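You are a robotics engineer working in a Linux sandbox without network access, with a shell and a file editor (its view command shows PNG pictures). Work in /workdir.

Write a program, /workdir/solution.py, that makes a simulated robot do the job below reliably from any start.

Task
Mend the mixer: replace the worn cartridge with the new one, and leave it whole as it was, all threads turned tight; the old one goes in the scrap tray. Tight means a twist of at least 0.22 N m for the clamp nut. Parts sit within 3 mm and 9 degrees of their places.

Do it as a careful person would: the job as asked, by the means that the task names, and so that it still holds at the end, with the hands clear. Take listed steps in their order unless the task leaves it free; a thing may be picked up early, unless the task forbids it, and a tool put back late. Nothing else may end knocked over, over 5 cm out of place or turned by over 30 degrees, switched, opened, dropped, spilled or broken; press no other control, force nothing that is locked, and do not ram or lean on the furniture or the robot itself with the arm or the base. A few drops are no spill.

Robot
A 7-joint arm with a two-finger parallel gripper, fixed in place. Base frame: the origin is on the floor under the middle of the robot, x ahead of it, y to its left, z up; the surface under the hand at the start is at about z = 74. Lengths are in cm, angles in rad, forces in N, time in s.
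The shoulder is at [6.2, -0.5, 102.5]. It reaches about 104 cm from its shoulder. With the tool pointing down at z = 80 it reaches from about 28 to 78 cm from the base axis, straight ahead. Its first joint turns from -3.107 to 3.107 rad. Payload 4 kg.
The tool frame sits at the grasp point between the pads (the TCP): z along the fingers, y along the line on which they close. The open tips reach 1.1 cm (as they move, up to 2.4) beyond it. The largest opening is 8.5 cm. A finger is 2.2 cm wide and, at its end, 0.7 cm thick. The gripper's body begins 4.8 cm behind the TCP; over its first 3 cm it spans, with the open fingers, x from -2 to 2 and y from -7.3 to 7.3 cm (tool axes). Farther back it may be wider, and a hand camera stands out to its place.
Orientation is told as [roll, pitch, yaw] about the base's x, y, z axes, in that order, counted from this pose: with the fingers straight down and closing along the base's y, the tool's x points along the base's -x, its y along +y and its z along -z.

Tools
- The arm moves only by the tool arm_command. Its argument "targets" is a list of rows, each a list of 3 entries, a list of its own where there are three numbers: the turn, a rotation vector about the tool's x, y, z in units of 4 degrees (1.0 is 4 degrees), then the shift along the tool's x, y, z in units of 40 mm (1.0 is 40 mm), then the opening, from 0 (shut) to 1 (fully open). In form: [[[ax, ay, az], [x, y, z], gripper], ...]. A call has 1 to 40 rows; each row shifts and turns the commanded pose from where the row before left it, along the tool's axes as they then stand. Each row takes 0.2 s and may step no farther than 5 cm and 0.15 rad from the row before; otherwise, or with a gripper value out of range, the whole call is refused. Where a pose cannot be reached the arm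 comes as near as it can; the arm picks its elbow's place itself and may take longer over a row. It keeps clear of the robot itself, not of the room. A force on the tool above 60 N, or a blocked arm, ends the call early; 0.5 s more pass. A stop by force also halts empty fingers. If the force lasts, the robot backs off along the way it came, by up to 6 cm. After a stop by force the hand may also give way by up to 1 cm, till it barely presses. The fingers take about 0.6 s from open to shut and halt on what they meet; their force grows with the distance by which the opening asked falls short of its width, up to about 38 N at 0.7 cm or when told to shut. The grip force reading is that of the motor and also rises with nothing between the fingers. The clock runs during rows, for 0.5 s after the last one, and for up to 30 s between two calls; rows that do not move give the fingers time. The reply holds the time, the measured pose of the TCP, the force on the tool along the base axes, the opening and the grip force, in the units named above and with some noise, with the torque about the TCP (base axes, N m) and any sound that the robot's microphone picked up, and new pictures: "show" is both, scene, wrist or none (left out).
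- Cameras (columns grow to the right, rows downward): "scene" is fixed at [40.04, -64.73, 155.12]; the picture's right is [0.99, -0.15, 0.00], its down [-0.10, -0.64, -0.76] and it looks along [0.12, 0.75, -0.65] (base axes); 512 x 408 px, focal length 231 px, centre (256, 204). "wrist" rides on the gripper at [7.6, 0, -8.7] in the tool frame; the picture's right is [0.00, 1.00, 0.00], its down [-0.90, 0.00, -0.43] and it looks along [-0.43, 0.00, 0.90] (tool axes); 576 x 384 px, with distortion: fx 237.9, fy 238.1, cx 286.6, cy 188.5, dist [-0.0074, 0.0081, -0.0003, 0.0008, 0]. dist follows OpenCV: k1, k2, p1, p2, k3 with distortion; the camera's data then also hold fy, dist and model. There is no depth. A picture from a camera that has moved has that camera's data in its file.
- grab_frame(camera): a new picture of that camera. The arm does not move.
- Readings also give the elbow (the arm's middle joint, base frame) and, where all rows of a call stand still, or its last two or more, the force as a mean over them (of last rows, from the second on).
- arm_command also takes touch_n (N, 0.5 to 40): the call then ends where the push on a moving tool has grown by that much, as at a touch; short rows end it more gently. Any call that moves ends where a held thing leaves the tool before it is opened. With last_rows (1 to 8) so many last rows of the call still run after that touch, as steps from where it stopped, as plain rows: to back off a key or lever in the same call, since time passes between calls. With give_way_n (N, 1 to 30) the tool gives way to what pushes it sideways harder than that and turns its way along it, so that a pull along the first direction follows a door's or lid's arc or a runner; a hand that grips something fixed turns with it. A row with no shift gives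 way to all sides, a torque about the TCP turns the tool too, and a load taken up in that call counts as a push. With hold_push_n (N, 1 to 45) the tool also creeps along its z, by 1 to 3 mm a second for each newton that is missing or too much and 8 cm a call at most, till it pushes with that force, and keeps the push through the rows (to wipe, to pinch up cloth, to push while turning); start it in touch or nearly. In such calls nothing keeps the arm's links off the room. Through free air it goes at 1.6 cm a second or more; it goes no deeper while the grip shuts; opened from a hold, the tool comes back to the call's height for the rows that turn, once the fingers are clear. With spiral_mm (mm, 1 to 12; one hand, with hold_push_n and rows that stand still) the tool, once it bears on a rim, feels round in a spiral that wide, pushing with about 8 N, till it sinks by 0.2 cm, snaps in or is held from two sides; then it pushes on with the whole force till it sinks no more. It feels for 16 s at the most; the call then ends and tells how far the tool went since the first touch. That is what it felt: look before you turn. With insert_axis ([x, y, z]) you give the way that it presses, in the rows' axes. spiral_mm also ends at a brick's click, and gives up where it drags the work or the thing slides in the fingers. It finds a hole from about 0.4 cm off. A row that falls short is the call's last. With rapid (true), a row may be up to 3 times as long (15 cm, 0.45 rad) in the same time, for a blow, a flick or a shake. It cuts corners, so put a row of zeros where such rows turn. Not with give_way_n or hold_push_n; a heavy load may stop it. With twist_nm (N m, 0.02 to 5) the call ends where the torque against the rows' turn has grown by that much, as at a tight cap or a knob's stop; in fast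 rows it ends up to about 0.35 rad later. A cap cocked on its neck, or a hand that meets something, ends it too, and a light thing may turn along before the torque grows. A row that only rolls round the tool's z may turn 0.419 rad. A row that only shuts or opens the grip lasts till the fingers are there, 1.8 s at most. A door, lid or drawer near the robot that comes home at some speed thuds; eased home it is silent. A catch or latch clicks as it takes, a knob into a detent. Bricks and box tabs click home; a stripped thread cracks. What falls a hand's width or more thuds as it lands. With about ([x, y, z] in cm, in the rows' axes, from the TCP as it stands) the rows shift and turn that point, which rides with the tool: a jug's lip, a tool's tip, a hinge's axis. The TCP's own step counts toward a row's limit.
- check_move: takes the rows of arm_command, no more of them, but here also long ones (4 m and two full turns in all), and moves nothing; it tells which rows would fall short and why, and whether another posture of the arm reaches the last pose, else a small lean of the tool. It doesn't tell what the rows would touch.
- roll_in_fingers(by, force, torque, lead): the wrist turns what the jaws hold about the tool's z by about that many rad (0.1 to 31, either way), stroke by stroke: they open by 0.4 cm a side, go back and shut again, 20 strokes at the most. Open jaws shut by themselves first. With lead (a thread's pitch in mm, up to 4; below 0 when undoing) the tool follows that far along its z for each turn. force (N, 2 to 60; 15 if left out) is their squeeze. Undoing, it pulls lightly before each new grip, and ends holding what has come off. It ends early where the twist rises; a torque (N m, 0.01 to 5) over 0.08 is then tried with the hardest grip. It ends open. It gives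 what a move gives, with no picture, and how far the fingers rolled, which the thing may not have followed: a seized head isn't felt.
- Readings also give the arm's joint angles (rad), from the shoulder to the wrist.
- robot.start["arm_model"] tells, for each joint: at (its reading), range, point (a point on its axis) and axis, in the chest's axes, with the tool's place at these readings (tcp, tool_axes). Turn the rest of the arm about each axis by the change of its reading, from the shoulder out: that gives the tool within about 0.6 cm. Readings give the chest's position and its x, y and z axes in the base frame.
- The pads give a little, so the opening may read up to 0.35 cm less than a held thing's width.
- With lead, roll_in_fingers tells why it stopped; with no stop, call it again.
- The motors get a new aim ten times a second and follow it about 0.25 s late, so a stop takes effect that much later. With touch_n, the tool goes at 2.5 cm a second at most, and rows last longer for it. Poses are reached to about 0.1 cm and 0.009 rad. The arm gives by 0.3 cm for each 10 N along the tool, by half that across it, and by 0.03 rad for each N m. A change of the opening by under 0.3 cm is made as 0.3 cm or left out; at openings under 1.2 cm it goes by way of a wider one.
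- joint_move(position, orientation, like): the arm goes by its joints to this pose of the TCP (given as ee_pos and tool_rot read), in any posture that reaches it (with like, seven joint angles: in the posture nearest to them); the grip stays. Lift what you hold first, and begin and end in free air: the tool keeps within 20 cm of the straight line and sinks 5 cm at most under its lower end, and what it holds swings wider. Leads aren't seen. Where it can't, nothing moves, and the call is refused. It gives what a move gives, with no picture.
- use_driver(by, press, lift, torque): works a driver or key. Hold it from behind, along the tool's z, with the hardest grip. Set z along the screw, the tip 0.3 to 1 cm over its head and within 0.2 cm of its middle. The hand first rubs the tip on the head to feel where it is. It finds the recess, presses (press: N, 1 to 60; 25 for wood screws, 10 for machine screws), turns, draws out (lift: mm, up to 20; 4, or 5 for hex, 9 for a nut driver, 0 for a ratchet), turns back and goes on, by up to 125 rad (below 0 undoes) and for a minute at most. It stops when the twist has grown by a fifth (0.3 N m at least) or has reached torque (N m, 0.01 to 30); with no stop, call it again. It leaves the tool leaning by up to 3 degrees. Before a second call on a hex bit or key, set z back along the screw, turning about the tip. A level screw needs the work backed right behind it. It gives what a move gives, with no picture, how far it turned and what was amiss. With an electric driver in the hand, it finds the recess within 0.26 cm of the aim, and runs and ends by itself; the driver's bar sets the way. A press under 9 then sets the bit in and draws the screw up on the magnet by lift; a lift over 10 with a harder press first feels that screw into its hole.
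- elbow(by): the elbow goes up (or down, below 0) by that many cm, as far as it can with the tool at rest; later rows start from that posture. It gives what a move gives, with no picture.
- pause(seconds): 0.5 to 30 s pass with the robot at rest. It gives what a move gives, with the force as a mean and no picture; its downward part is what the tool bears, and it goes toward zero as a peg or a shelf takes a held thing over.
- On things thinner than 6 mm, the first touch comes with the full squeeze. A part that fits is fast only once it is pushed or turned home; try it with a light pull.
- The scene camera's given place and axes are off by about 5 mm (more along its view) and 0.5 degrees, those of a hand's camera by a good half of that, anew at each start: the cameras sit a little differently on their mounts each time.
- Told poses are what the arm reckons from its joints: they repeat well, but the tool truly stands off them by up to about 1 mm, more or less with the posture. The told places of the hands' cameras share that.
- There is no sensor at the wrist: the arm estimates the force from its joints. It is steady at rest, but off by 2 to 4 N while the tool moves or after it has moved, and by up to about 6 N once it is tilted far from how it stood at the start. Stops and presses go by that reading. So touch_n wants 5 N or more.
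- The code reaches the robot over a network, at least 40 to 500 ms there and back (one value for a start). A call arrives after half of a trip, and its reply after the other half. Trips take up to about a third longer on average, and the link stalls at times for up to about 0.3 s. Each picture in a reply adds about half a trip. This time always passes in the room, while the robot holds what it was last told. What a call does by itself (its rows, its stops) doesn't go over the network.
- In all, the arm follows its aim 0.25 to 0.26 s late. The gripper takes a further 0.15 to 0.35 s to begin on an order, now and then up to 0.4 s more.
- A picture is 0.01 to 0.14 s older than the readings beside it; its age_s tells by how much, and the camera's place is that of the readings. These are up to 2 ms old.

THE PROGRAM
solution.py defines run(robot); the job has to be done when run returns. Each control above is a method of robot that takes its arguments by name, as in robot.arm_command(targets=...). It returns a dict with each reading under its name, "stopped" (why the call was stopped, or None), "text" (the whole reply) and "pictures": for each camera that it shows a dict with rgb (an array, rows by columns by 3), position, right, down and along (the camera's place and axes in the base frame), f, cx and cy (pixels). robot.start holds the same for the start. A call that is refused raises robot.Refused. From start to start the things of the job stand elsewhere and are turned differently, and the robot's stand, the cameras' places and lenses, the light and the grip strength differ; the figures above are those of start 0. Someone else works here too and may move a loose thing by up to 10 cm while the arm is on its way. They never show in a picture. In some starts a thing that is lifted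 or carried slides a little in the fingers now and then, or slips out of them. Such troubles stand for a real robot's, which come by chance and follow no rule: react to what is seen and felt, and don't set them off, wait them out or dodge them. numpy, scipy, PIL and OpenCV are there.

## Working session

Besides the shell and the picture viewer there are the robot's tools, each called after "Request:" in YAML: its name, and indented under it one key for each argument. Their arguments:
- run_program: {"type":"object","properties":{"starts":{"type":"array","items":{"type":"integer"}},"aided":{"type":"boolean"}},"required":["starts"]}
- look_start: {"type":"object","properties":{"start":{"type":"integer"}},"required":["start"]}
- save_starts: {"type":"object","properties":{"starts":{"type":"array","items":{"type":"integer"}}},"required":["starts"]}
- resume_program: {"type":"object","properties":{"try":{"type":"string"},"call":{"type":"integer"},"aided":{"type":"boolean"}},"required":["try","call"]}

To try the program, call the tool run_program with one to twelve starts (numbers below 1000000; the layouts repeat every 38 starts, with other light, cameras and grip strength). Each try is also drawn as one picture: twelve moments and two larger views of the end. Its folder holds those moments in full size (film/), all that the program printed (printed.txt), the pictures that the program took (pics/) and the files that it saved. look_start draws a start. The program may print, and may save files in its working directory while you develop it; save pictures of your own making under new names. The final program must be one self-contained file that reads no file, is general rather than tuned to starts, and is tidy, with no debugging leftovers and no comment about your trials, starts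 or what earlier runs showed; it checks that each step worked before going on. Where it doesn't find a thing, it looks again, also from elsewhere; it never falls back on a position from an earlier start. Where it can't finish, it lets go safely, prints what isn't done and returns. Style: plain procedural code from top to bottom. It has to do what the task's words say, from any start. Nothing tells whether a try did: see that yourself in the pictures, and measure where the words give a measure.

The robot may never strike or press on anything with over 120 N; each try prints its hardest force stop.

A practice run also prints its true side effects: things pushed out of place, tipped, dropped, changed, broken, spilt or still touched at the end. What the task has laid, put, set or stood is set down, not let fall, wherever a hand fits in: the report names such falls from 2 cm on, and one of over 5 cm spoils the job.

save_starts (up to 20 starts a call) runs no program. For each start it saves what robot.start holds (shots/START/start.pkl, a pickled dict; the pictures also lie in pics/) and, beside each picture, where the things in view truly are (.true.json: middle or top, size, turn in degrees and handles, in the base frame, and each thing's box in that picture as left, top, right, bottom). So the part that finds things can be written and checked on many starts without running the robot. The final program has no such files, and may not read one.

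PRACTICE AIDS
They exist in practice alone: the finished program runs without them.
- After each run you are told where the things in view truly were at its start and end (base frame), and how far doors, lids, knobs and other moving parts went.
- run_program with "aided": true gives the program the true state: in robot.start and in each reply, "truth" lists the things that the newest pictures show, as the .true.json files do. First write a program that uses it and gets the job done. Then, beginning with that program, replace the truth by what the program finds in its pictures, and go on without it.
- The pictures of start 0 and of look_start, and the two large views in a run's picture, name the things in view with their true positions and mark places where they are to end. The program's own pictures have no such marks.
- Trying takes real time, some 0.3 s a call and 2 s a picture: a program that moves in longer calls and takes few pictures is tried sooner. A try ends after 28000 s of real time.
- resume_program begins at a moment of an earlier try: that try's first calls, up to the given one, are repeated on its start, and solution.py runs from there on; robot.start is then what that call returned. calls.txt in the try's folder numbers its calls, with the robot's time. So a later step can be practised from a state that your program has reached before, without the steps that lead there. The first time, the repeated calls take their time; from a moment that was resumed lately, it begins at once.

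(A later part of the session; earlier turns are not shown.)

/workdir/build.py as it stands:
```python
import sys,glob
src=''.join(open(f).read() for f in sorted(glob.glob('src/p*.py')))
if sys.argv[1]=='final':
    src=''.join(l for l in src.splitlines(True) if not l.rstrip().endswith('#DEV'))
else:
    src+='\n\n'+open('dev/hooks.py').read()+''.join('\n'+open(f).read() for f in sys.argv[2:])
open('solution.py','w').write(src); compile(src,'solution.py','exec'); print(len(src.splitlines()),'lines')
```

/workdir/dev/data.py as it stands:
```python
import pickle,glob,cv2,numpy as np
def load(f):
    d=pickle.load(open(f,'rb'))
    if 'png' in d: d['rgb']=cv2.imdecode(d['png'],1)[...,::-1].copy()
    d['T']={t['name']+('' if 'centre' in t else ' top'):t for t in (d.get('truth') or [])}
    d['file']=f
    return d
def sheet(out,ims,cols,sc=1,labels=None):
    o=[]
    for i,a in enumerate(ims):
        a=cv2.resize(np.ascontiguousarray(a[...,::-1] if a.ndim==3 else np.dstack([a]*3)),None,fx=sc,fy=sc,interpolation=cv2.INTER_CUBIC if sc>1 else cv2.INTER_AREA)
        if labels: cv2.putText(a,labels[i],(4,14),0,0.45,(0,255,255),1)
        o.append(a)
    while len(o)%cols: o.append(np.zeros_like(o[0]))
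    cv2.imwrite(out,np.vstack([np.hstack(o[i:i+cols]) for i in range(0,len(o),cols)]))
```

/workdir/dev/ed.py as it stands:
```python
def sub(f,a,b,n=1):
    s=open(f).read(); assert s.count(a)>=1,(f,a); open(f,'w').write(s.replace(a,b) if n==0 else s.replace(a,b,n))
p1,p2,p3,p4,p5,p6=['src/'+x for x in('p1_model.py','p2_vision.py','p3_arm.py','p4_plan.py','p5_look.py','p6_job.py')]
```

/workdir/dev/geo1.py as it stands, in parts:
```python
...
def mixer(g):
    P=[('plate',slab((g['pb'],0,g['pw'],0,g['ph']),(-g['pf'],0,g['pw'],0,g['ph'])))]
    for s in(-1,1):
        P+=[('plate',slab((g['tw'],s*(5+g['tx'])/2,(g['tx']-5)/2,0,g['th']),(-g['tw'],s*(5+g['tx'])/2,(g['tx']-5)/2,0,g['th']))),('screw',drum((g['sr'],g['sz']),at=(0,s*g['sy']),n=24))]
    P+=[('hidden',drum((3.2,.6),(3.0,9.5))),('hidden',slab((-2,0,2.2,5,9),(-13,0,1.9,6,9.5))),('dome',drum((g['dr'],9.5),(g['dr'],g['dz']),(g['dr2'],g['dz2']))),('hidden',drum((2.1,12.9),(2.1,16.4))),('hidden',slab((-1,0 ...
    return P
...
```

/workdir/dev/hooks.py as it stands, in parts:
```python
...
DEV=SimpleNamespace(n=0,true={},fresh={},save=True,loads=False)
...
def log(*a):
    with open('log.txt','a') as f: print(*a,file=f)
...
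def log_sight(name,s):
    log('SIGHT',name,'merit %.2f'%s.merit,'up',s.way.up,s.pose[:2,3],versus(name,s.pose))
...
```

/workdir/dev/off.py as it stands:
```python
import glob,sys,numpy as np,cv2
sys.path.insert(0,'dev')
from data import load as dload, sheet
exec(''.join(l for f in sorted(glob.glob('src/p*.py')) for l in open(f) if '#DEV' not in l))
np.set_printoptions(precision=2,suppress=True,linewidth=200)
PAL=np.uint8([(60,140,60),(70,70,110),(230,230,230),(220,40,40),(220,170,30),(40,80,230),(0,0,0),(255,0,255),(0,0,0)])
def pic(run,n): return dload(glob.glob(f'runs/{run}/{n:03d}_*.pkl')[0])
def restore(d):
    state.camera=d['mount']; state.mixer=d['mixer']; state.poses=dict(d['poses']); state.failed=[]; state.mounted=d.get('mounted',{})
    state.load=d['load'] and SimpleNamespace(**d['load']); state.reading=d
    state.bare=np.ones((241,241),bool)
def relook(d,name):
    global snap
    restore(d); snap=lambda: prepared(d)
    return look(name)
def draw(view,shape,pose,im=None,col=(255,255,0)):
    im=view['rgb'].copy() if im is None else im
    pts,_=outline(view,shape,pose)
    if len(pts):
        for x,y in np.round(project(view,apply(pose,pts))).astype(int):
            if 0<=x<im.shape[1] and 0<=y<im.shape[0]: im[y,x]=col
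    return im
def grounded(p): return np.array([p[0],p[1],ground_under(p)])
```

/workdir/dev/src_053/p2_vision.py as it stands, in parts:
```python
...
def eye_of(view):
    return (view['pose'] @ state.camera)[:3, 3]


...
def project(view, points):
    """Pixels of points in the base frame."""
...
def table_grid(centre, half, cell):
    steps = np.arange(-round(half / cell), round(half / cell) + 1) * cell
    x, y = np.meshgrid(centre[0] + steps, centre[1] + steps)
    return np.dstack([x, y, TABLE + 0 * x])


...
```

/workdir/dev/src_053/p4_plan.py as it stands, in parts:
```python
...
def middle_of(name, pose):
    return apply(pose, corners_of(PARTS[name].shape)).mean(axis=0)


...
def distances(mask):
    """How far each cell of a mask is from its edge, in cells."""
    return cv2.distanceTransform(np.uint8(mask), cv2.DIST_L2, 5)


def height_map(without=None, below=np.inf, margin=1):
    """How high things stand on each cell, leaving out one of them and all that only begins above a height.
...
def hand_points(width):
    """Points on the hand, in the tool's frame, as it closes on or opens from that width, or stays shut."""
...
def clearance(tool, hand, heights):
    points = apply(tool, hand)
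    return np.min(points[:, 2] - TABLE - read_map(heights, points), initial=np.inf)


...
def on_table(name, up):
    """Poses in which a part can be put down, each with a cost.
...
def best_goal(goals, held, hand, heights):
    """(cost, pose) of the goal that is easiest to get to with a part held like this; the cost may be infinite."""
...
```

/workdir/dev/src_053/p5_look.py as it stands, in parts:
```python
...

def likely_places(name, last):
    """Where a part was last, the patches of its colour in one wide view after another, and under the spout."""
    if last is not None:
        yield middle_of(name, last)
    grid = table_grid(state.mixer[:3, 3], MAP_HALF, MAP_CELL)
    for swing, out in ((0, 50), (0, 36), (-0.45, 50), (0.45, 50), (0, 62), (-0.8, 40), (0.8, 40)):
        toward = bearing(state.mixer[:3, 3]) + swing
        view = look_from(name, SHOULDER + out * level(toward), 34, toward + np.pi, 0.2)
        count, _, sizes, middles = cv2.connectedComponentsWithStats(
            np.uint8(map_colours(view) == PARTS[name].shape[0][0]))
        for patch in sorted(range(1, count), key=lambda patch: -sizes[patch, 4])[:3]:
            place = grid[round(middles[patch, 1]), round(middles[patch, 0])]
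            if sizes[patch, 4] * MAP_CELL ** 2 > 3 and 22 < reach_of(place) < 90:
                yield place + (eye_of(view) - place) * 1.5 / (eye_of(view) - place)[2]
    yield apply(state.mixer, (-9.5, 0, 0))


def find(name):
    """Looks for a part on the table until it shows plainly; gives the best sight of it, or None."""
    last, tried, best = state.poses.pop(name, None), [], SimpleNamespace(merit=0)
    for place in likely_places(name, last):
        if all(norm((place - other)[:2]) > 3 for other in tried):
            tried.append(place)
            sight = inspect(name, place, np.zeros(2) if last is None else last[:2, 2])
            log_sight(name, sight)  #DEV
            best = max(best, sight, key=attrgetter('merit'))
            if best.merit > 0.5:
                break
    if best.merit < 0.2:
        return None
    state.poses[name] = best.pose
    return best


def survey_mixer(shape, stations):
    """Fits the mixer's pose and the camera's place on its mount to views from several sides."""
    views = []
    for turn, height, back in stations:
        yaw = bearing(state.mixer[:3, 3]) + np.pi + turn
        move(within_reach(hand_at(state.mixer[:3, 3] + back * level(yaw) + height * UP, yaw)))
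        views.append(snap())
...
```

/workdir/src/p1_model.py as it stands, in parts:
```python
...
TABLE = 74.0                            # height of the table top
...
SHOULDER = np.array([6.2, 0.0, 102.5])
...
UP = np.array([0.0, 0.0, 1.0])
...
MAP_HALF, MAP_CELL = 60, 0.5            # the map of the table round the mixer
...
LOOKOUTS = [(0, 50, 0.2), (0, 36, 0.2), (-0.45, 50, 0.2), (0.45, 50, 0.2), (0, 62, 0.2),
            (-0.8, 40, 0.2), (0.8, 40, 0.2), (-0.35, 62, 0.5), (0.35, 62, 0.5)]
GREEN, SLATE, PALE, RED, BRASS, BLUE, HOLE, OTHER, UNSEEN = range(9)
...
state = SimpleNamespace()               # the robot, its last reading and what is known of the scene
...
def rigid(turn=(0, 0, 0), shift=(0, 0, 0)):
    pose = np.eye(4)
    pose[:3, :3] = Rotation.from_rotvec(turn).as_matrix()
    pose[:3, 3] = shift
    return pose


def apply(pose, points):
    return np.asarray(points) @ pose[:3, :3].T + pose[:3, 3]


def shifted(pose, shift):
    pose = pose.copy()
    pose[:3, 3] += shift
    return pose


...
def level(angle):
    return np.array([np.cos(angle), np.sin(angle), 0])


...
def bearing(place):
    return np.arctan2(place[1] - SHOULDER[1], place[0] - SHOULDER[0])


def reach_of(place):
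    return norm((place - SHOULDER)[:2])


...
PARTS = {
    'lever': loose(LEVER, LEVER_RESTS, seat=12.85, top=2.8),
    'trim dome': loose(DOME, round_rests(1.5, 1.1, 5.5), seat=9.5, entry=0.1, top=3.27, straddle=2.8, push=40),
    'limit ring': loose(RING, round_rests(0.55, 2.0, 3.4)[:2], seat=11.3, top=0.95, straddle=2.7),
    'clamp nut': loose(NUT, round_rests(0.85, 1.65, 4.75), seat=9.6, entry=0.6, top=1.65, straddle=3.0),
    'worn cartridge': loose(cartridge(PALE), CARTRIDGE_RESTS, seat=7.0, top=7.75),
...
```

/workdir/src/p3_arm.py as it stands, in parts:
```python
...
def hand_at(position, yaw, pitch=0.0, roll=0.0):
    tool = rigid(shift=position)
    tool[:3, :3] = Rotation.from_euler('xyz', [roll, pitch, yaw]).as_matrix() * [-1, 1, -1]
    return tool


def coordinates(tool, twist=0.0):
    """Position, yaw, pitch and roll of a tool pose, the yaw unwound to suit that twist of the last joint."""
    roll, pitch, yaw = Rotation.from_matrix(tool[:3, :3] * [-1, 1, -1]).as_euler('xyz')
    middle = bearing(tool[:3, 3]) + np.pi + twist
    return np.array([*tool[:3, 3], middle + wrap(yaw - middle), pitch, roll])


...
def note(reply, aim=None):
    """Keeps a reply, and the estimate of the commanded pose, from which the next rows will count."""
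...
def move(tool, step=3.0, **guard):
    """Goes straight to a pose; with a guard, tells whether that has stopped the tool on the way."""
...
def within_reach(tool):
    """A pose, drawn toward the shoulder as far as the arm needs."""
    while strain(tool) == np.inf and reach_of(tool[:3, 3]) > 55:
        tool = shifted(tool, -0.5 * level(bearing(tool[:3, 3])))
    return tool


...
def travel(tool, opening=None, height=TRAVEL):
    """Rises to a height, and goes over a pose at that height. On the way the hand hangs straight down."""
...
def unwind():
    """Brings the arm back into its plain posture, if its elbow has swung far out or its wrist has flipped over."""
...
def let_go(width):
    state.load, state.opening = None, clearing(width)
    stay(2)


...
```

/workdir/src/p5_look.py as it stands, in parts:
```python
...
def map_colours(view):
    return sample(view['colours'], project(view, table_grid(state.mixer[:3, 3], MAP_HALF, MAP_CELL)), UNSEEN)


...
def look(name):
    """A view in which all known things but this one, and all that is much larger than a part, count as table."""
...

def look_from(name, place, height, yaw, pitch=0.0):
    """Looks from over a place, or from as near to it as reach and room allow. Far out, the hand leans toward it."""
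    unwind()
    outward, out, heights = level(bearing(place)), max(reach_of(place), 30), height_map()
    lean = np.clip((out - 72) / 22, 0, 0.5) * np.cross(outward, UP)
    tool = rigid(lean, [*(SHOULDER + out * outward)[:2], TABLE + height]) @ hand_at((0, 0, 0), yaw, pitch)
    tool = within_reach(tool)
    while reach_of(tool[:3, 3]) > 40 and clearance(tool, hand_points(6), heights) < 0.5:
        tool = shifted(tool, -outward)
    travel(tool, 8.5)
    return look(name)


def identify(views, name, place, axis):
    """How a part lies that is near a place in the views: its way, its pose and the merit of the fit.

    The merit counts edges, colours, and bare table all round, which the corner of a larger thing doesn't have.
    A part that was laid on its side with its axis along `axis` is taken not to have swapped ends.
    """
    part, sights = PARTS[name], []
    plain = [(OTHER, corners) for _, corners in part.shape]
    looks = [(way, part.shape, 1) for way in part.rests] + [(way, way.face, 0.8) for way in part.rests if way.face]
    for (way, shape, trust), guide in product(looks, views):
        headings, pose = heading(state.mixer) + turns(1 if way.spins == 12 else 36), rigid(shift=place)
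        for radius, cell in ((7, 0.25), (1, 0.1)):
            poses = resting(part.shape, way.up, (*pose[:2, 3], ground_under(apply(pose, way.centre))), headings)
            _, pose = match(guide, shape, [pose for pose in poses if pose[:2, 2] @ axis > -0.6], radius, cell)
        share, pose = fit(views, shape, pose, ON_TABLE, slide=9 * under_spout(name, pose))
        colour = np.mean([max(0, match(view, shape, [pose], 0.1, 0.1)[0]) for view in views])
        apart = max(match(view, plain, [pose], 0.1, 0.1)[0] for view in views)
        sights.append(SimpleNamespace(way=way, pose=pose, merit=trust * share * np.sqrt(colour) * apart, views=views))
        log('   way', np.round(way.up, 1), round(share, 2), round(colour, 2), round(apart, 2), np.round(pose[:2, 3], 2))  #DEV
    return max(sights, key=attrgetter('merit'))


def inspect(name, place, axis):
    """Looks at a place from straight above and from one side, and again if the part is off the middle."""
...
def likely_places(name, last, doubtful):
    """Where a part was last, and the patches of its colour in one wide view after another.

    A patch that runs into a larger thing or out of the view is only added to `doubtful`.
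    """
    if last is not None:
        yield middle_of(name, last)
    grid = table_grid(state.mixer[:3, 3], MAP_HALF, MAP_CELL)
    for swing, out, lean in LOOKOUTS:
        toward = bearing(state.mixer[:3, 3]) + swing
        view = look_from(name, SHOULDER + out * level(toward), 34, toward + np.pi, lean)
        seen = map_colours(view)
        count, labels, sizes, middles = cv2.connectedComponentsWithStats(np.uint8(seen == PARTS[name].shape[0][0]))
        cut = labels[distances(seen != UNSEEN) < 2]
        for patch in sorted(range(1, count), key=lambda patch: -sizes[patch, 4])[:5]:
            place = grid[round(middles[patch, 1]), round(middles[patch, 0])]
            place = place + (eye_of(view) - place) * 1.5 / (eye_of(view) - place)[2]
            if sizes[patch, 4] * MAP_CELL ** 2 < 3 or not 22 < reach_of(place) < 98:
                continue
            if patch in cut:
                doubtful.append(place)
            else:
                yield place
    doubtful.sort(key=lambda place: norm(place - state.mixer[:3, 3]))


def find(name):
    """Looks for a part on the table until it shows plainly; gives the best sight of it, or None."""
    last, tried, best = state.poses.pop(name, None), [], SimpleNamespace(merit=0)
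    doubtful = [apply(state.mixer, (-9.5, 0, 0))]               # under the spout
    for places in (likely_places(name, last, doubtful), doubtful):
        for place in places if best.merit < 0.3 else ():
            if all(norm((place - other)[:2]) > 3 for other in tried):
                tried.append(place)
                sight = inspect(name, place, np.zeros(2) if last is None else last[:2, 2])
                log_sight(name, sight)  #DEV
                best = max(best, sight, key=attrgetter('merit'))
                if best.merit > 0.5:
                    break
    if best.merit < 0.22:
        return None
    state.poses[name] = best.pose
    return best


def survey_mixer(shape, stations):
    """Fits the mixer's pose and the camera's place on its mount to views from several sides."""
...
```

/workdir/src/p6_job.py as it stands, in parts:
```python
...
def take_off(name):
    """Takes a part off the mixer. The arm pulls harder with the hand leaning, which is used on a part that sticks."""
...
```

```bash
cd /workdir && cat > /tmp/t.py <<'EOF'
exec(open('dev/off.py').read())
import collections
C=collections.Counter()
for f in sorted(glob.glob('runs/053_*/*likely*.pkl')):
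    d=dload(f); 
    if 'lever' in d['mounted']: name='new cartridge' if 'scrap tray' in d['poses'] else 'scrap tray'
    else: name='lever'
    view=relook(d,name); grid=table_grid(state.mixer[:3,3],MAP_HALF,MAP_CELL)
    t={x['name']:x for x in d['truth']}.get({'lever':'mixer lever'}.get(name,name))
    tp=np.array(t.get('centre') or t['top']) if t else None
    seen=map_colours(view)
    count, labels, sizes, middles = cv2.connectedComponentsWithStats(np.uint8(seen == PARTS[name].shape[0][0]))
    cut = labels[distances(seen != UNSEEN) < 2]
    got=False
    for k,patch in enumerate(sorted(range(1, count), key=lambda patch: -sizes[patch, 4])):
        place = grid[round(middles[patch, 1]), round(middles[patch, 0])]
        place = place + (eye_of(view) - place) * 1.5 / (eye_of(view) - place)[2]
        if sizes[patch, 4] * MAP_CELL ** 2 < 3 or not 22 < reach_of(place) < 98: continue
        true=tp is not None and norm((place-tp)[:2])<6
        C[name,true,'cut' if patch in cut else 'whole', k<5]+=1; got|=true
        if not true and patch not in cut: print(f,place,sizes[patch,4]*.25)
    if tp is not None and not got: C[name,'missed']+=1
for k,v in sorted(C.items(),key=str): print(k,v)
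EOF
python /tmp/t.py | tail -50
```

```text
runs/053_start16/088_look_from-likely_places.pkl [24.74 53.52 75.5 ] 8.25
runs/053_start16/094_look_from-likely_places.pkl [24.3 68.4 75.5] 5.0
runs/053_start16/094_look_from-likely_places.pkl [25.26 65.98 75.5 ] 3.0
runs/053_start22/035_look_from-likely_places.pkl [27.67 50.99 75.5 ] 9.75
runs/053_start22/035_look_from-likely_places.pkl [26.22 54.85 75.5 ] 4.25
runs/053_start22/035_look_from-likely_places.pkl [16.57 54.85 75.5 ] 3.75
runs/053_start22/074_look_from-likely_places.pkl [27.68 47.61 75.5 ] 13.75
runs/053_start22/074_look_from-likely_places.pkl [24.3  52.44 75.5 ] 5.0
runs/053_start22/074_look_from-likely_places.pkl [31.06 51.96 75.5 ] 3.0
runs/053_start22/123_look_from-likely_places.pkl [19.95 53.88 75.5 ] 4.25
runs/053_start8007/041_look_from-likely_places.pkl [ 4.87 71.38 75.5 ] 8.0
runs/053_start8007/041_look_from-likely_places.pkl [ 4.87 65.59 75.5 ] 4.75
runs/053_start8007/041_look_from-likely_places.pkl [18.88 65.1  75.5 ] 3.5
runs/053_start8007/041_look_from-likely_places.pkl [ 8.25 71.38 75.5 ] 3.25
runs/053_start8007/123_look_from-likely_places.pkl [ 3.91 71.87 75.5 ] 3.5
runs/053_start8007/205_look_from-likely_places.pkl [ 9.22 67.04 75.5 ] 3.5
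runs/053_start8007/205_look_from-likely_places.pkl [ 8.25 69.93 75.5 ] 3.5
runs/053_start8007/205_look_from-likely_places.pkl [13.08 66.55 75.5 ] 3.0
runs/053_start8034/058_look_from-likely_places.pkl [23.35 53.05 75.5 ] 11.5
runs/053_start8034/058_look_from-likely_places.pkl [21.42 49.19 75.5 ] 4.0
runs/053_start8034/058_look_from-likely_places.pkl [19.01 53.05 75.5 ] 3.0
runs/053_start8034/093_look_from-likely_places.pkl [24.8 54.5 75.5] 7.25
runs/053_start8034/093_look_from-likely_places.pkl [22.39 51.6  75.5 ] 3.5
('lever', 'missed') 127
('lever', np.False_, 'cut', False) 52
('lever', np.False_, 'cut', True) 444
('lever', np.False_, 'whole', False) 11
('lever', np.False_, 'whole', True) 12
('lever', np.True_, 'cut', True) 20
('lever', np.True_, 'whole', False) 1
('lever', np.True_, 'whole', True) 92
('new cartridge', 'missed') 2
('new cartridge', np.True_, 'whole', True) 10
('scrap tray', np.True_, 'cut', True) 1
('scrap tray', np.True_, 'whole', True) 7
```

```bash
cd /workdir && cat > /tmp/t2.py <<'EOF'
exec(open('dev/off.py').read())
ims=[]
for f in sorted(glob.glob('runs/053_*/*likely*.pkl')):
    d=dload(f); 
    if 'lever' in d['mounted']: continue
    name='lever'
    view=relook(d,name); grid=table_grid(state.mixer[:3,3],MAP_HALF,MAP_CELL)
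    t={x['name']:x for x in d['truth']}.get('mixer lever')
    if not t: continue
    tp=np.array(t['centre'])
    seen=map_colours(view)
    count, labels, sizes, middles = cv2.connectedComponentsWithStats(np.uint8(seen == PARTS[name].shape[0][0]))
    cut = labels[distances(seen != UNSEEN) < 2]
    st='missed'
    for patch in range(1,count):
        place = grid[round(middles[patch, 1]), round(middles[patch, 0])]
        place = place + (eye_of(view) - place) * 1.5 / (eye_of(view) - place)[2]
        if sizes[patch, 4] * MAP_CELL ** 2 < 3 or not 22 < reach_of(place) < 98: continue
        if norm((place-tp)[:2])<6: st='whole' if patch not in cut or st=='whole' else 'cut'
    px=project(view,tp[None])[0]
    if st!='whole' and 15<px[1]<213 and 15<px[0]<560:
        print(f,st,px,tp); ims.append(np.hstack([view['rgb'][:240],PAL[view['colours']][:240]]))
if ims: cv2.imwrite('/tmp/a.png',np.vstack(ims[:6])[...,::-1])
EOF
python /tmp/t2.py
```

```text
runs/053_start5008/053_look_from-likely_places.pkl cut [145.07 211.18] [44.9 29.5 75.8]
runs/053_start8007/030_look_from-likely_places.pkl cut [68.5  17.11] [55.3 47.2 75.6]
runs/053_start8007/153_look_from-likely_places.pkl cut [67.43 16.42] [55.  47.3 75.6]
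runs/053_start8023/121_look_from-likely_places.pkl cut [65.49 34.19] [72.8 60.3 75.3]
runs/053_start8023/156_look_from-likely_places.pkl cut [64.87 35.41] [72.8 60.3 75.3]
runs/053_start8023/201_look_from-likely_places.pkl cut [65.03 34.4 ] [72.8 60.3 75.3]
runs/053_start8023/242_look_from-likely_places.pkl cut [66.43 35.18] [72.8 60.3 75.3]
runs/053_start8023/273_look_from-likely_places.pkl cut [65.37 35.3 ] [72.8 60.3 75.3]
runs/053_start8023/376_look_from-likely_places.pkl cut [63.12 34.31] [72.8 60.3 75.3]
runs/053_start8023/405_look_from-likely_places.pkl cut [64.7  34.39] [72.8 60.3 75.3]
runs/053_start8023/442_look_from-likely_places.pkl cut [64.42 34.92] [72.8 60.3 75.3]
runs/053_start8023/516_look_from-likely_places.pkl cut [66.48 33.88] [72.8 60.3 75.3]
runs/053_start8023/547_look_from-likely_places.pkl cut [64.05 33.93] [72.8 60.3 75.3]
runs/053_start8023/615_look_from-likely_places.pkl cut [64.18 34.33] [72.8 60.3 75.3]
```

View /tmp/a.png

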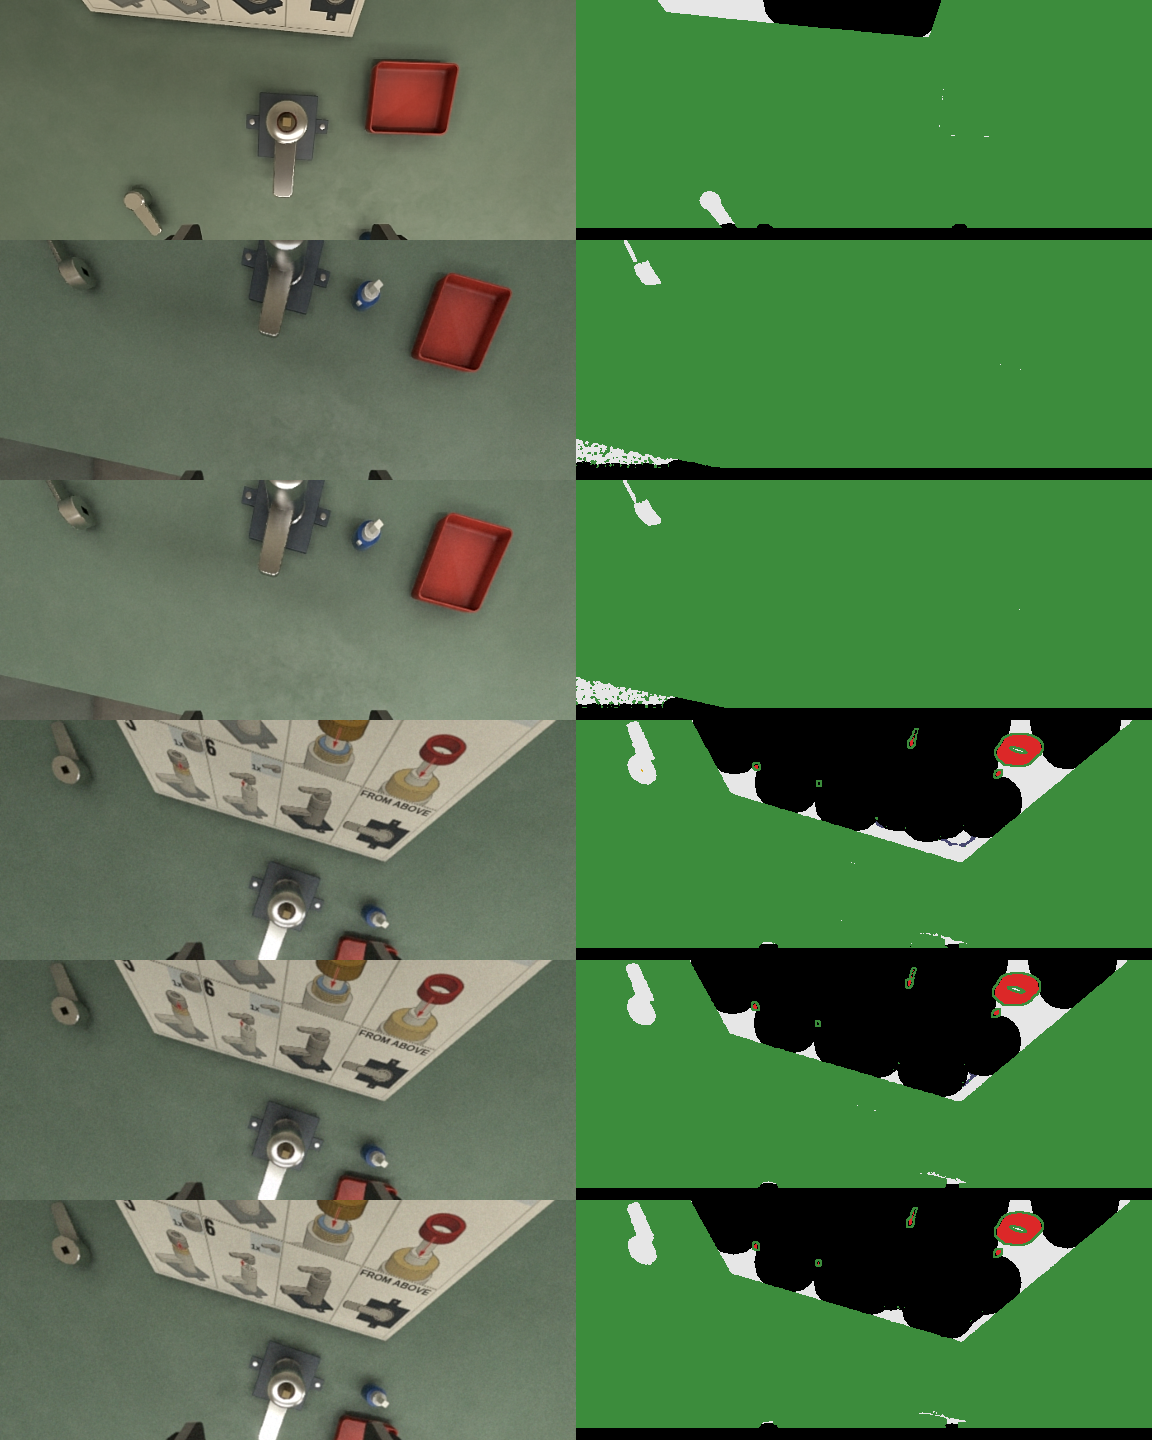

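View /workdir/runs/053_start8023/film.png

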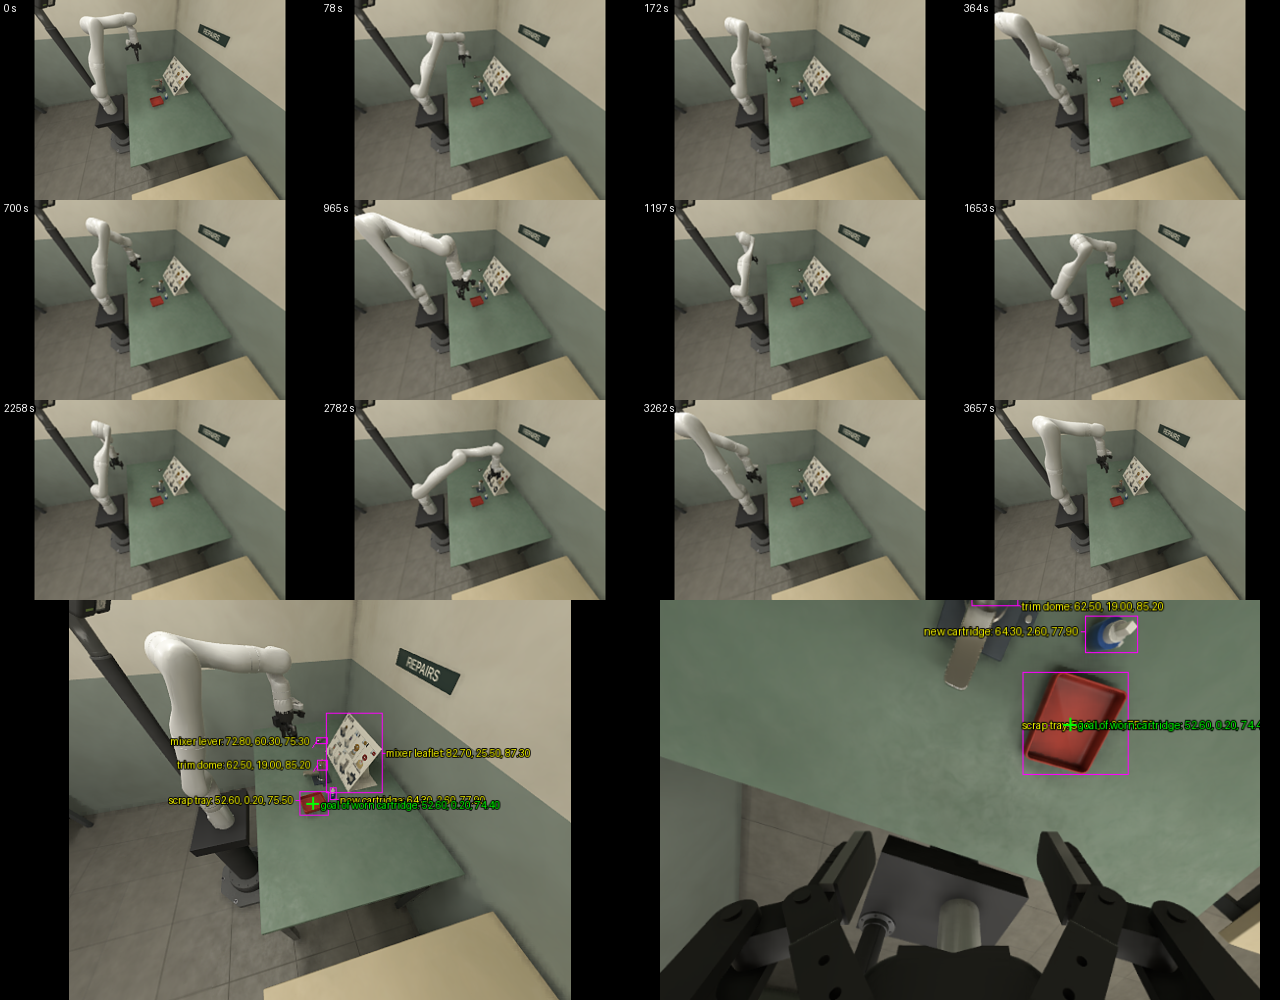

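```bash
cd /workdir && cat > /tmp/e.py <<'EOF'
exec(open('dev/ed.py').read())
s=open(p5).read()
a=s.index("def look_from("); b=s.index("def identify(")
s=s[:a]+'''def look_from(name, place, height, yaw, pitch=0.0):
    """Looks from over a place, or from as near to it as reach and room allow, with the hand leaning toward it."""
    unwind()
    outward, out, heights = level(bearing(place)), max(reach_of(place), 28), height_map()
    tool = within_reach(hand_at([*(SHOULDER + out * outward)[:2], TABLE + height], yaw, pitch))
    lean = np.clip((out - reach_of(tool[:3, 3]) - 3) / 22, 0, 0.5)
    tool = rigid(lean * np.cross(outward, UP), tool[:3, 3]) @ hand_at((0, 0, 0), yaw, pitch)
    while reach_of(tool[:3, 3]) > 40 and clearance(tool, hand_points(6), heights) < 0.5:
        tool = shifted(tool, -outward)
    travel(tool, 8.5)
    return look(name)


'''+s[b:]
open(p5,'w').write(s)
sub(p5,"distances(seen != UNSEEN) < 2]","distances(seen != UNSEEN) < 3]")
sub(p5,"-sizes[patch, 4])[:5]:","-sizes[patch, 4]):")
sub(p5,"""    doubtful.sort(key=lambda place: norm(place - state.mixer[:3, 3]))
""","""    doubtful.sort(key=lambda place: norm(place - state.mixer[:3, 3]))
""")
sub(p5,"if all(norm((place - other)[:2]) > 3 for other in tried):","if len(tried) < 14 and all(norm((place - other)[:2]) > 3 for other in tried):")
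EOF
python /tmp/e.py && cat > /tmp/t3.py <<'EOF'
exec(open('dev/off.py').read())
o=level(0.5); t=rigid(0.4*np.cross(o,UP),(50,20,90))@hand_at((0,0,0),0.5+np.pi,0); print(t[:3,2],coordinates(t))
t=rigid(0.4*np.cross(o,UP),(50,20,90))@hand_at((0,0,0),0.5+np.pi+1.5,0); print(t[:3,2],coordinates(t))
EOF
python /tmp/t3.py; sed -n '/^def likely_places/,/^def survey_mixer/p' src/p5_look.py
```

```text
[ 0.34  0.19 -0.92] [50.   20.   90.    3.64  0.4   0.  ]
[ 0.34  0.19 -0.92] [50.   20.   90.    5.15  0.03  0.4 ]
def likely_places(name, last, doubtful):
    """Where a part was last, and the patches of its colour in one wide view after another.

    A patch that runs into a larger thing or out of the view is only added to `doubtful`.
    """
    if last is not None:
        yield middle_of(name, last)
    grid = table_grid(state.mixer[:3, 3], MAP_HALF, MAP_CELL)
    for swing, out, lean in LOOKOUTS:
        toward = bearing(state.mixer[:3, 3]) + swing
        view = look_from(name, SHOULDER + out * level(toward), 34, toward + np.pi, lean)
        seen = map_colours(view)
        count, labels, sizes, middles = cv2.connectedComponentsWithStats(np.uint8(seen == PARTS[name].shape[0][0]))
        cut = labels[distances(seen != UNSEEN) < 3]
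        for patch in sorted(range(1, count), key=lambda patch: -sizes[patch, 4]):
            place = grid[round(middles[patch, 1]), round(middles[patch, 0])]
            place = place + (eye_of(view) - place) * 1.5 / (eye_of(view) - place)[2]
            if sizes[patch, 4] * MAP_CELL ** 2 < 3 or not 22 < reach_of(place) < 98:
                continue
            if patch in cut:
                doubtful.append(place)
            else:
                yield place
    doubtful.sort(key=lambda place: norm(place - state.mixer[:3, 3]))


def find(name):
    """Looks for a part on the table until it shows plainly; gives the best sight of it, or None."""
    last, tried, best = state.poses.pop(name, None), [], SimpleNamespace(merit=0)
    doubtful = [apply(state.mixer, (-9.5, 0, 0))]               # under the spout
    for places in (likely_places(name, last, doubtful), doubtful):
        for place in places if best.merit < 0.3 else ():
            if len(tried) < 14 and all(norm((place - other)[:2]) > 3 for other in tried):
                tried.append(place)
                sight = inspect(name, place, np.zeros(2) if last is None else last[:2, 2])
                log_sight(name, sight)  #DEV
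                best = max(best, sight, key=attrgetter('merit'))
                if best.merit > 0.5:
                    break
    if best.merit < 0.22:
        return None
    state.poses[name] = best.pose
    return best


def survey_mixer(shape, stations):
```

```bash
cd /workdir && cat > /tmp/e.py <<'EOF'
exec(open('dev/ed.py').read())
s=open(p5).read()
a=s.index("def likely_places("); b=s.index("def survey_mixer(")
s=s[:a]+'''def likely_places(name, last):
    """Places at which a part may lie, each with whether it is a promising one.

    Promising are its last place and the patches of its colour in one wide view after another. Patches that
    run into a larger thing or out of the view come last, as does the place under the spout.
    """
    if last is not None:
        yield middle_of(name, last), True
    grid, doubtful = table_grid(state.mixer[:3, 3], MAP_HALF, MAP_CELL), [apply(state.mixer, (-9.5, 0, 0))]
    for swing, out, lean in LOOKOUTS:
        toward = bearing(state.mixer[:3, 3]) + swing
        view = look_from(name, SHOULDER + out * level(toward), 34, toward + np.pi, lean)
        seen = map_colours(view)
        count, labels, sizes, middles = cv2.connectedComponentsWithStats(np.uint8(seen == PARTS[name].shape[0][0]))
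        cut_off = labels[distances(seen != UNSEEN) < 3]
        for patch in sorted(range(1, count), key=lambda patch: -sizes[patch, 4]):
            place = grid[round(middles[patch, 1]), round(middles[patch, 0])]
            place = place + (eye_of(view) - place) * 1.5 / (eye_of(view) - place)[2]
            if sizes[patch, 4] * MAP_CELL ** 2 < 3 or not 22 < reach_of(place) < 98:
                continue
            if patch in cut_off:
                doubtful.append(place)
            else:
                yield place, True
    for place in sorted(doubtful, key=lambda place: norm(place - state.mixer[:3, 3])):
        yield place, False


def find(name):
    """Looks for a part on the table until it shows plainly; gives the best sight of it, or None."""
    last, tried, best = state.poses.pop(name, None), [], SimpleNamespace(merit=0)
    for place, promising in likely_places(name, last):
        if (promising or best.merit < 0.3) and all(norm((place - other)[:2]) > 3 for other in tried):
            tried.append(place)
            sight = inspect(name, place, np.zeros(2) if last is None else last[:2, 2])
            log_sight(name, sight)  #DEV
            best = max(best, sight, key=attrgetter('merit'))
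            if best.merit > 0.5:
                break
    if best.merit < 0.22:
        return None
    state.poses[name] = best.pose
    return best


'''+s[b:]
open(p5,'w').write(s)
EOF
python /tmp/e.py
cat > dev/x_lever.py <<'EOF'
# experiment: only the lever; it is let go over its parking place from random heights and has to be fitted again
_persist=persist
def persist(step,*names):
    if step in (find_mixer,gauge_height) or names in (('scrap tray',),('new cartridge',)): return _persist(step,*names)
    rng=np.random.default_rng(int(abs(state.robot.start['ee_pos'][1])*100))
    for k in range(4):
        try:
            take_off('lever'); load=state.load
            _,goal=best_goal(on_table('lever',UP),load.held,hand_points(load.width),height_map())
            tool=goal@inv(load.held); travel(tool); h=rng.uniform(1,9)
            c=coordinates(tool)
            if k==1:
                b=bearing(state.mixer[:3,3]); b+=0.5*np.sign(b-bearing(state.poses['scrap tray'][:3,3]))
                out=rng.uniform(80,88); tool=hand_at([*(SHOULDER+out*level(b))[:2],TABLE+8],b+np.pi,0.7); travel(tool); move(tool,touch_n=10)
            else:
                move(hand_at(c[:3]+(h+2)*UP,c[3]+rng.uniform(-1.2,1.2),rng.choice([0.0,0.35,0.35,0.25])))
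            let_go(4); note(state.robot.pause(seconds=3)); log('DROP',k,h)
        except Setback as e: log('SETBACK outside',e)
        t0=state.reading['time_s']
        ok=_persist(install,'lever'); print('round',k,ok,round(state.reading['time_s']-t0))
        if not ok: break
    return False
EOF
python build.py dev dev/x_lever.py
```

```text
1384 lines
```

Request:
run_program:
  starts: [8023,22,8034,26,16,8007]
  aided: true

```text
start 8023: the program ran to its end; ended at 1178 s after 568 calls; force stops 0; side effects: none; picture: runs/054_start8023/film.png
truly, at the start (base frame, cm): new cartridge middle [64.3, 2.6, 77.9], turned 164.0 degrees; mixer lever middle [59.7, 19.0, 88.6], turned -90.0 degrees; trim dome middle [62.5, 19.0, 85.2], turned -90.0 degrees; scrap tray top [52.6, 0.2, 74.4], turned 97.0 degrees
truly, at the end (base frame, cm): new cartridge middle [64.3, 2.6, 77.9], turned 164.0 degrees; mixer lever middle [59.7, 19.1, 88.6], turned -90.0 degrees; trim dome middle [62.5, 19.0, 85.2], turned -90.0 degrees; scrap tray top [52.6, 0.2, 74.4], turned 97.0 degrees; scrap tray middle [52.6, 0.2, 75.5], turned 97.0 degrees; mixer leaflet middle [82.7, 25.5, 87.3], turned -87.0 degrees
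Setback: the lever has slipped.
round 0 True 332
round 1 True 236
Setback: the fingers have missed the lever.
round 2 True 220
Setback: something lies where the lever was to go.
round 3 True 238
Not done: take off the lever, take off the trim dome, measure the opened mixer, take off the limit ring, unscrew the clamp nut, scrap the worn cartridge, fit the new cartridge, screw the clamp nut tight, fit the limit ring, fit the trim dome, fit the lever.

start 22: the program ran to its end; ended at 731 s after 340 calls; force stops 0; side effects: none; picture: runs/054_start22/film.png
truly, at the start (base frame, cm): new cartridge middle [61.4, 12.4, 77.9], turned 102.0 degrees; mixer lever middle [69.7, 19.0, 88.6], turned -90.0 degrees; trim dome middle [72.5, 19.0, 85.2], turned -90.0 degrees; scrap tray top [70.5, -11.0, 74.4], turned -90.0 degrees
truly, at the end (base frame, cm): new cartridge middle [61.4, 12.4, 77.9], turned 102.0 degrees; mixer lever middle [69.7, 19.0, 88.6], turned -90.0 degrees; trim dome middle [72.5, 19.0, 85.2], turned -90.0 degrees; scrap tray top [70.5, -11.0, 74.4], turned -90.0 degrees
round 0 True 63
round 1 True 105
round 2 True 195
round 3 True 214
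Not done: take off the lever, take off the trim dome, measure the opened mixer, take off the limit ring, unscrew the clamp nut, scrap the worn cartridge, fit the new cartridge, screw the clamp nut tight, fit the limit ring, fit the trim dome, fit the lever.

start 8034: the program ran to its end; ended at 1001 s after 474 calls; force stops 0; side effects: none; picture: runs/054_start8034/film.png
truly, at the start (base frame, cm): new cartridge middle [53.5, 13.3, 77.9], turned 97.0 degrees; mixer lever middle [64.7, 19.0, 88.6], turned -90.0 degrees; trim dome middle [67.5, 19.0, 85.2], turned -90.0 degrees; scrap tray top [65.5, -11.0, 74.4], turned -90.0 degrees
truly, at the end (base frame, cm): new cartridge middle [53.5, 13.3, 77.9], turned 97.0 degrees; mixer lever middle [64.7, 19.0, 88.6], turned -90.0 degrees; trim dome middle [67.5, 19.0, 85.2], turned -90.0 degrees; scrap tray top [65.5, -11.0, 74.4], turned -90.0 degrees; scrap tray middle [65.5, -11.0, 75.5], turned -90.0 degrees
Setback: the lever is no longer where it was.
round 0 True 213
Setback: the lever does not go in.
round 1 True 195
Setback: the lever has slipped.
round 2 True 383
round 3 True 61
Not done: take off the lever, take off the trim dome, measure the opened mixer, take off the limit ring, unscrew the clamp nut, scrap the worn cartridge, fit the new cartridge, screw the clamp nut tight, fit the limit ring, fit the trim dome, fit the lever.

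start 26: the program ran to its end; ended at 1189 s after 481 calls; force stops 0; side effects: none; picture: runs/054_start26/film.png
truly, at the start (base frame, cm): new cartridge middle [63.1, 4.8, 77.9], turned -141.0 degrees; mixer lever middle [69.7, 9.0, 88.6], turned -90.0 degrees; trim dome middle [72.5, 9.0, 85.2], turned -90.0 degrees; scrap tray top [73.4, -15.8, 74.4], turned 143.0 degrees
truly, at the end (base frame, cm): new cartridge middle [63.1, 4.8, 77.9], turned -141.0 degrees; mixer lever middle [66.3, -18.8, 75.8], turned 58.0 degrees; trim dome middle [72.5, 9.0, 85.2], turned -90.0 degrees; scrap tray top [73.7, -14.4, 74.4], turned 141.0 degrees; scrap tray middle [73.7, -14.4, 75.5], turned 141.0 degrees
Setback: the lever has slipped.
Setback: the lever does not go in.
Setback: the lever has slipped.
round 0 True 358
round 1 True 163
Setback: the fingers meet something on the way down to the lever.
Setback: the fingers meet something on the way down to the lever.
Setback: the fingers meet something on the way down to the lever.
Setback: the fingers meet something on the way down to the lever.
Setback: the fingers meet something on the way down to the lever.
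Setback: the fingers meet something on the way down to the lever.
Setback: the fingers meet something on the way down to the lever.
Setback: the fingers meet something on the way down to the lever.
Setback: the fingers meet something on the way down to the lever.
Setback: the fingers have missed the lever.
Setback: the fingers meet something on the way down to the lever.
Setback: the fingers meet something on the way down to the lever.
Setback: the fingers have missed the lever.
Setback: the fingers have missed the lever.
round 2 False 535
Not done: take off the lever, take off the trim dome, measure the opened mixer, take off the limit ring, unscrew the clamp nut, scrap the worn cartridge, fit the new cartridge, screw the clamp nut tight, fit the limit ring, fit the trim dome, fit the lever.

start 16: the program ran to its end; ended at 982 s after 450 calls; force stops 0; side effects: none; picture: runs/054_start16/film.png
truly, at the start (base frame, cm): new cartridge middle [53.5, 13.3, 77.9], turned 97.0 degrees; mixer lever middle [64.7, 19.0, 88.6], turned -90.0 degrees; trim dome middle [67.5, 19.0, 85.2], turned -90.0 degrees; scrap tray top [65.5, -11.0, 74.4], turned -90.0 degrees
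truly, at the end (base frame, cm): new cartridge middle [53.5, 13.3, 77.9], turned 97.0 degrees; mixer lever middle [64.7, 19.0, 88.6], turned -90.0 degrees; trim dome middle [67.5, 19.0, 85.2], turned -90.0 degrees; scrap tray top [65.5, -11.0, 74.4], turned -90.0 degrees; scrap tray middle [65.5, -11.0, 75.5], turned -90.0 degrees
round 0 True 186
round 1 True 316
round 2 True 257
round 3 True 66
Not done: take off the lever, take off the trim dome, measure the opened mixer, take off the limit ring, unscrew the clamp nut, scrap the worn cartridge, fit the new cartridge, screw the clamp nut tight, fit the limit ring, fit the trim dome, fit the lever.

start 8007: the program ran to its end; ended at 1227 s after 567 calls; force stops 0; side effects: none; picture: runs/054_start8007/film.png
truly, at the start (base frame, cm): new cartridge middle [60.8, 0.6, 77.9], turned 57.0 degrees; mixer lever middle [59.7, 14.0, 88.6], turned -90.0 degrees; trim dome middle [62.5, 14.0, 85.2], turned -90.0 degrees; scrap tray top [60.5, -16.0, 74.4], turned -90.0 degrees
truly, at the end (base frame, cm): new cartridge middle [60.8, 0.6, 77.9], turned 57.0 degrees; mixer lever middle [59.7, 14.0, 88.6], turned -90.0 degrees; trim dome middle [62.5, 14.0, 85.2], turned -90.0 degrees; scrap tray top [60.5, -16.0, 74.4], turned -90.0 degrees; scrap tray middle [60.5, -16.0, 75.5], turned -90.0 degrees
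round 0 True 227
Setback: the lever has slipped.
round 1 True 239
Setback: the lever has slipped.
round 2 True 370
round 3 True 235
Not done: take off the lever, take off the trim dome, measure the opened mixer, take off the limit ring, unscrew the clamp nut, scrap the worn cartridge, fit the new cartridge, screw the clamp nut tight, fit the limit ring, fit the trim dome, fit the lever.
```

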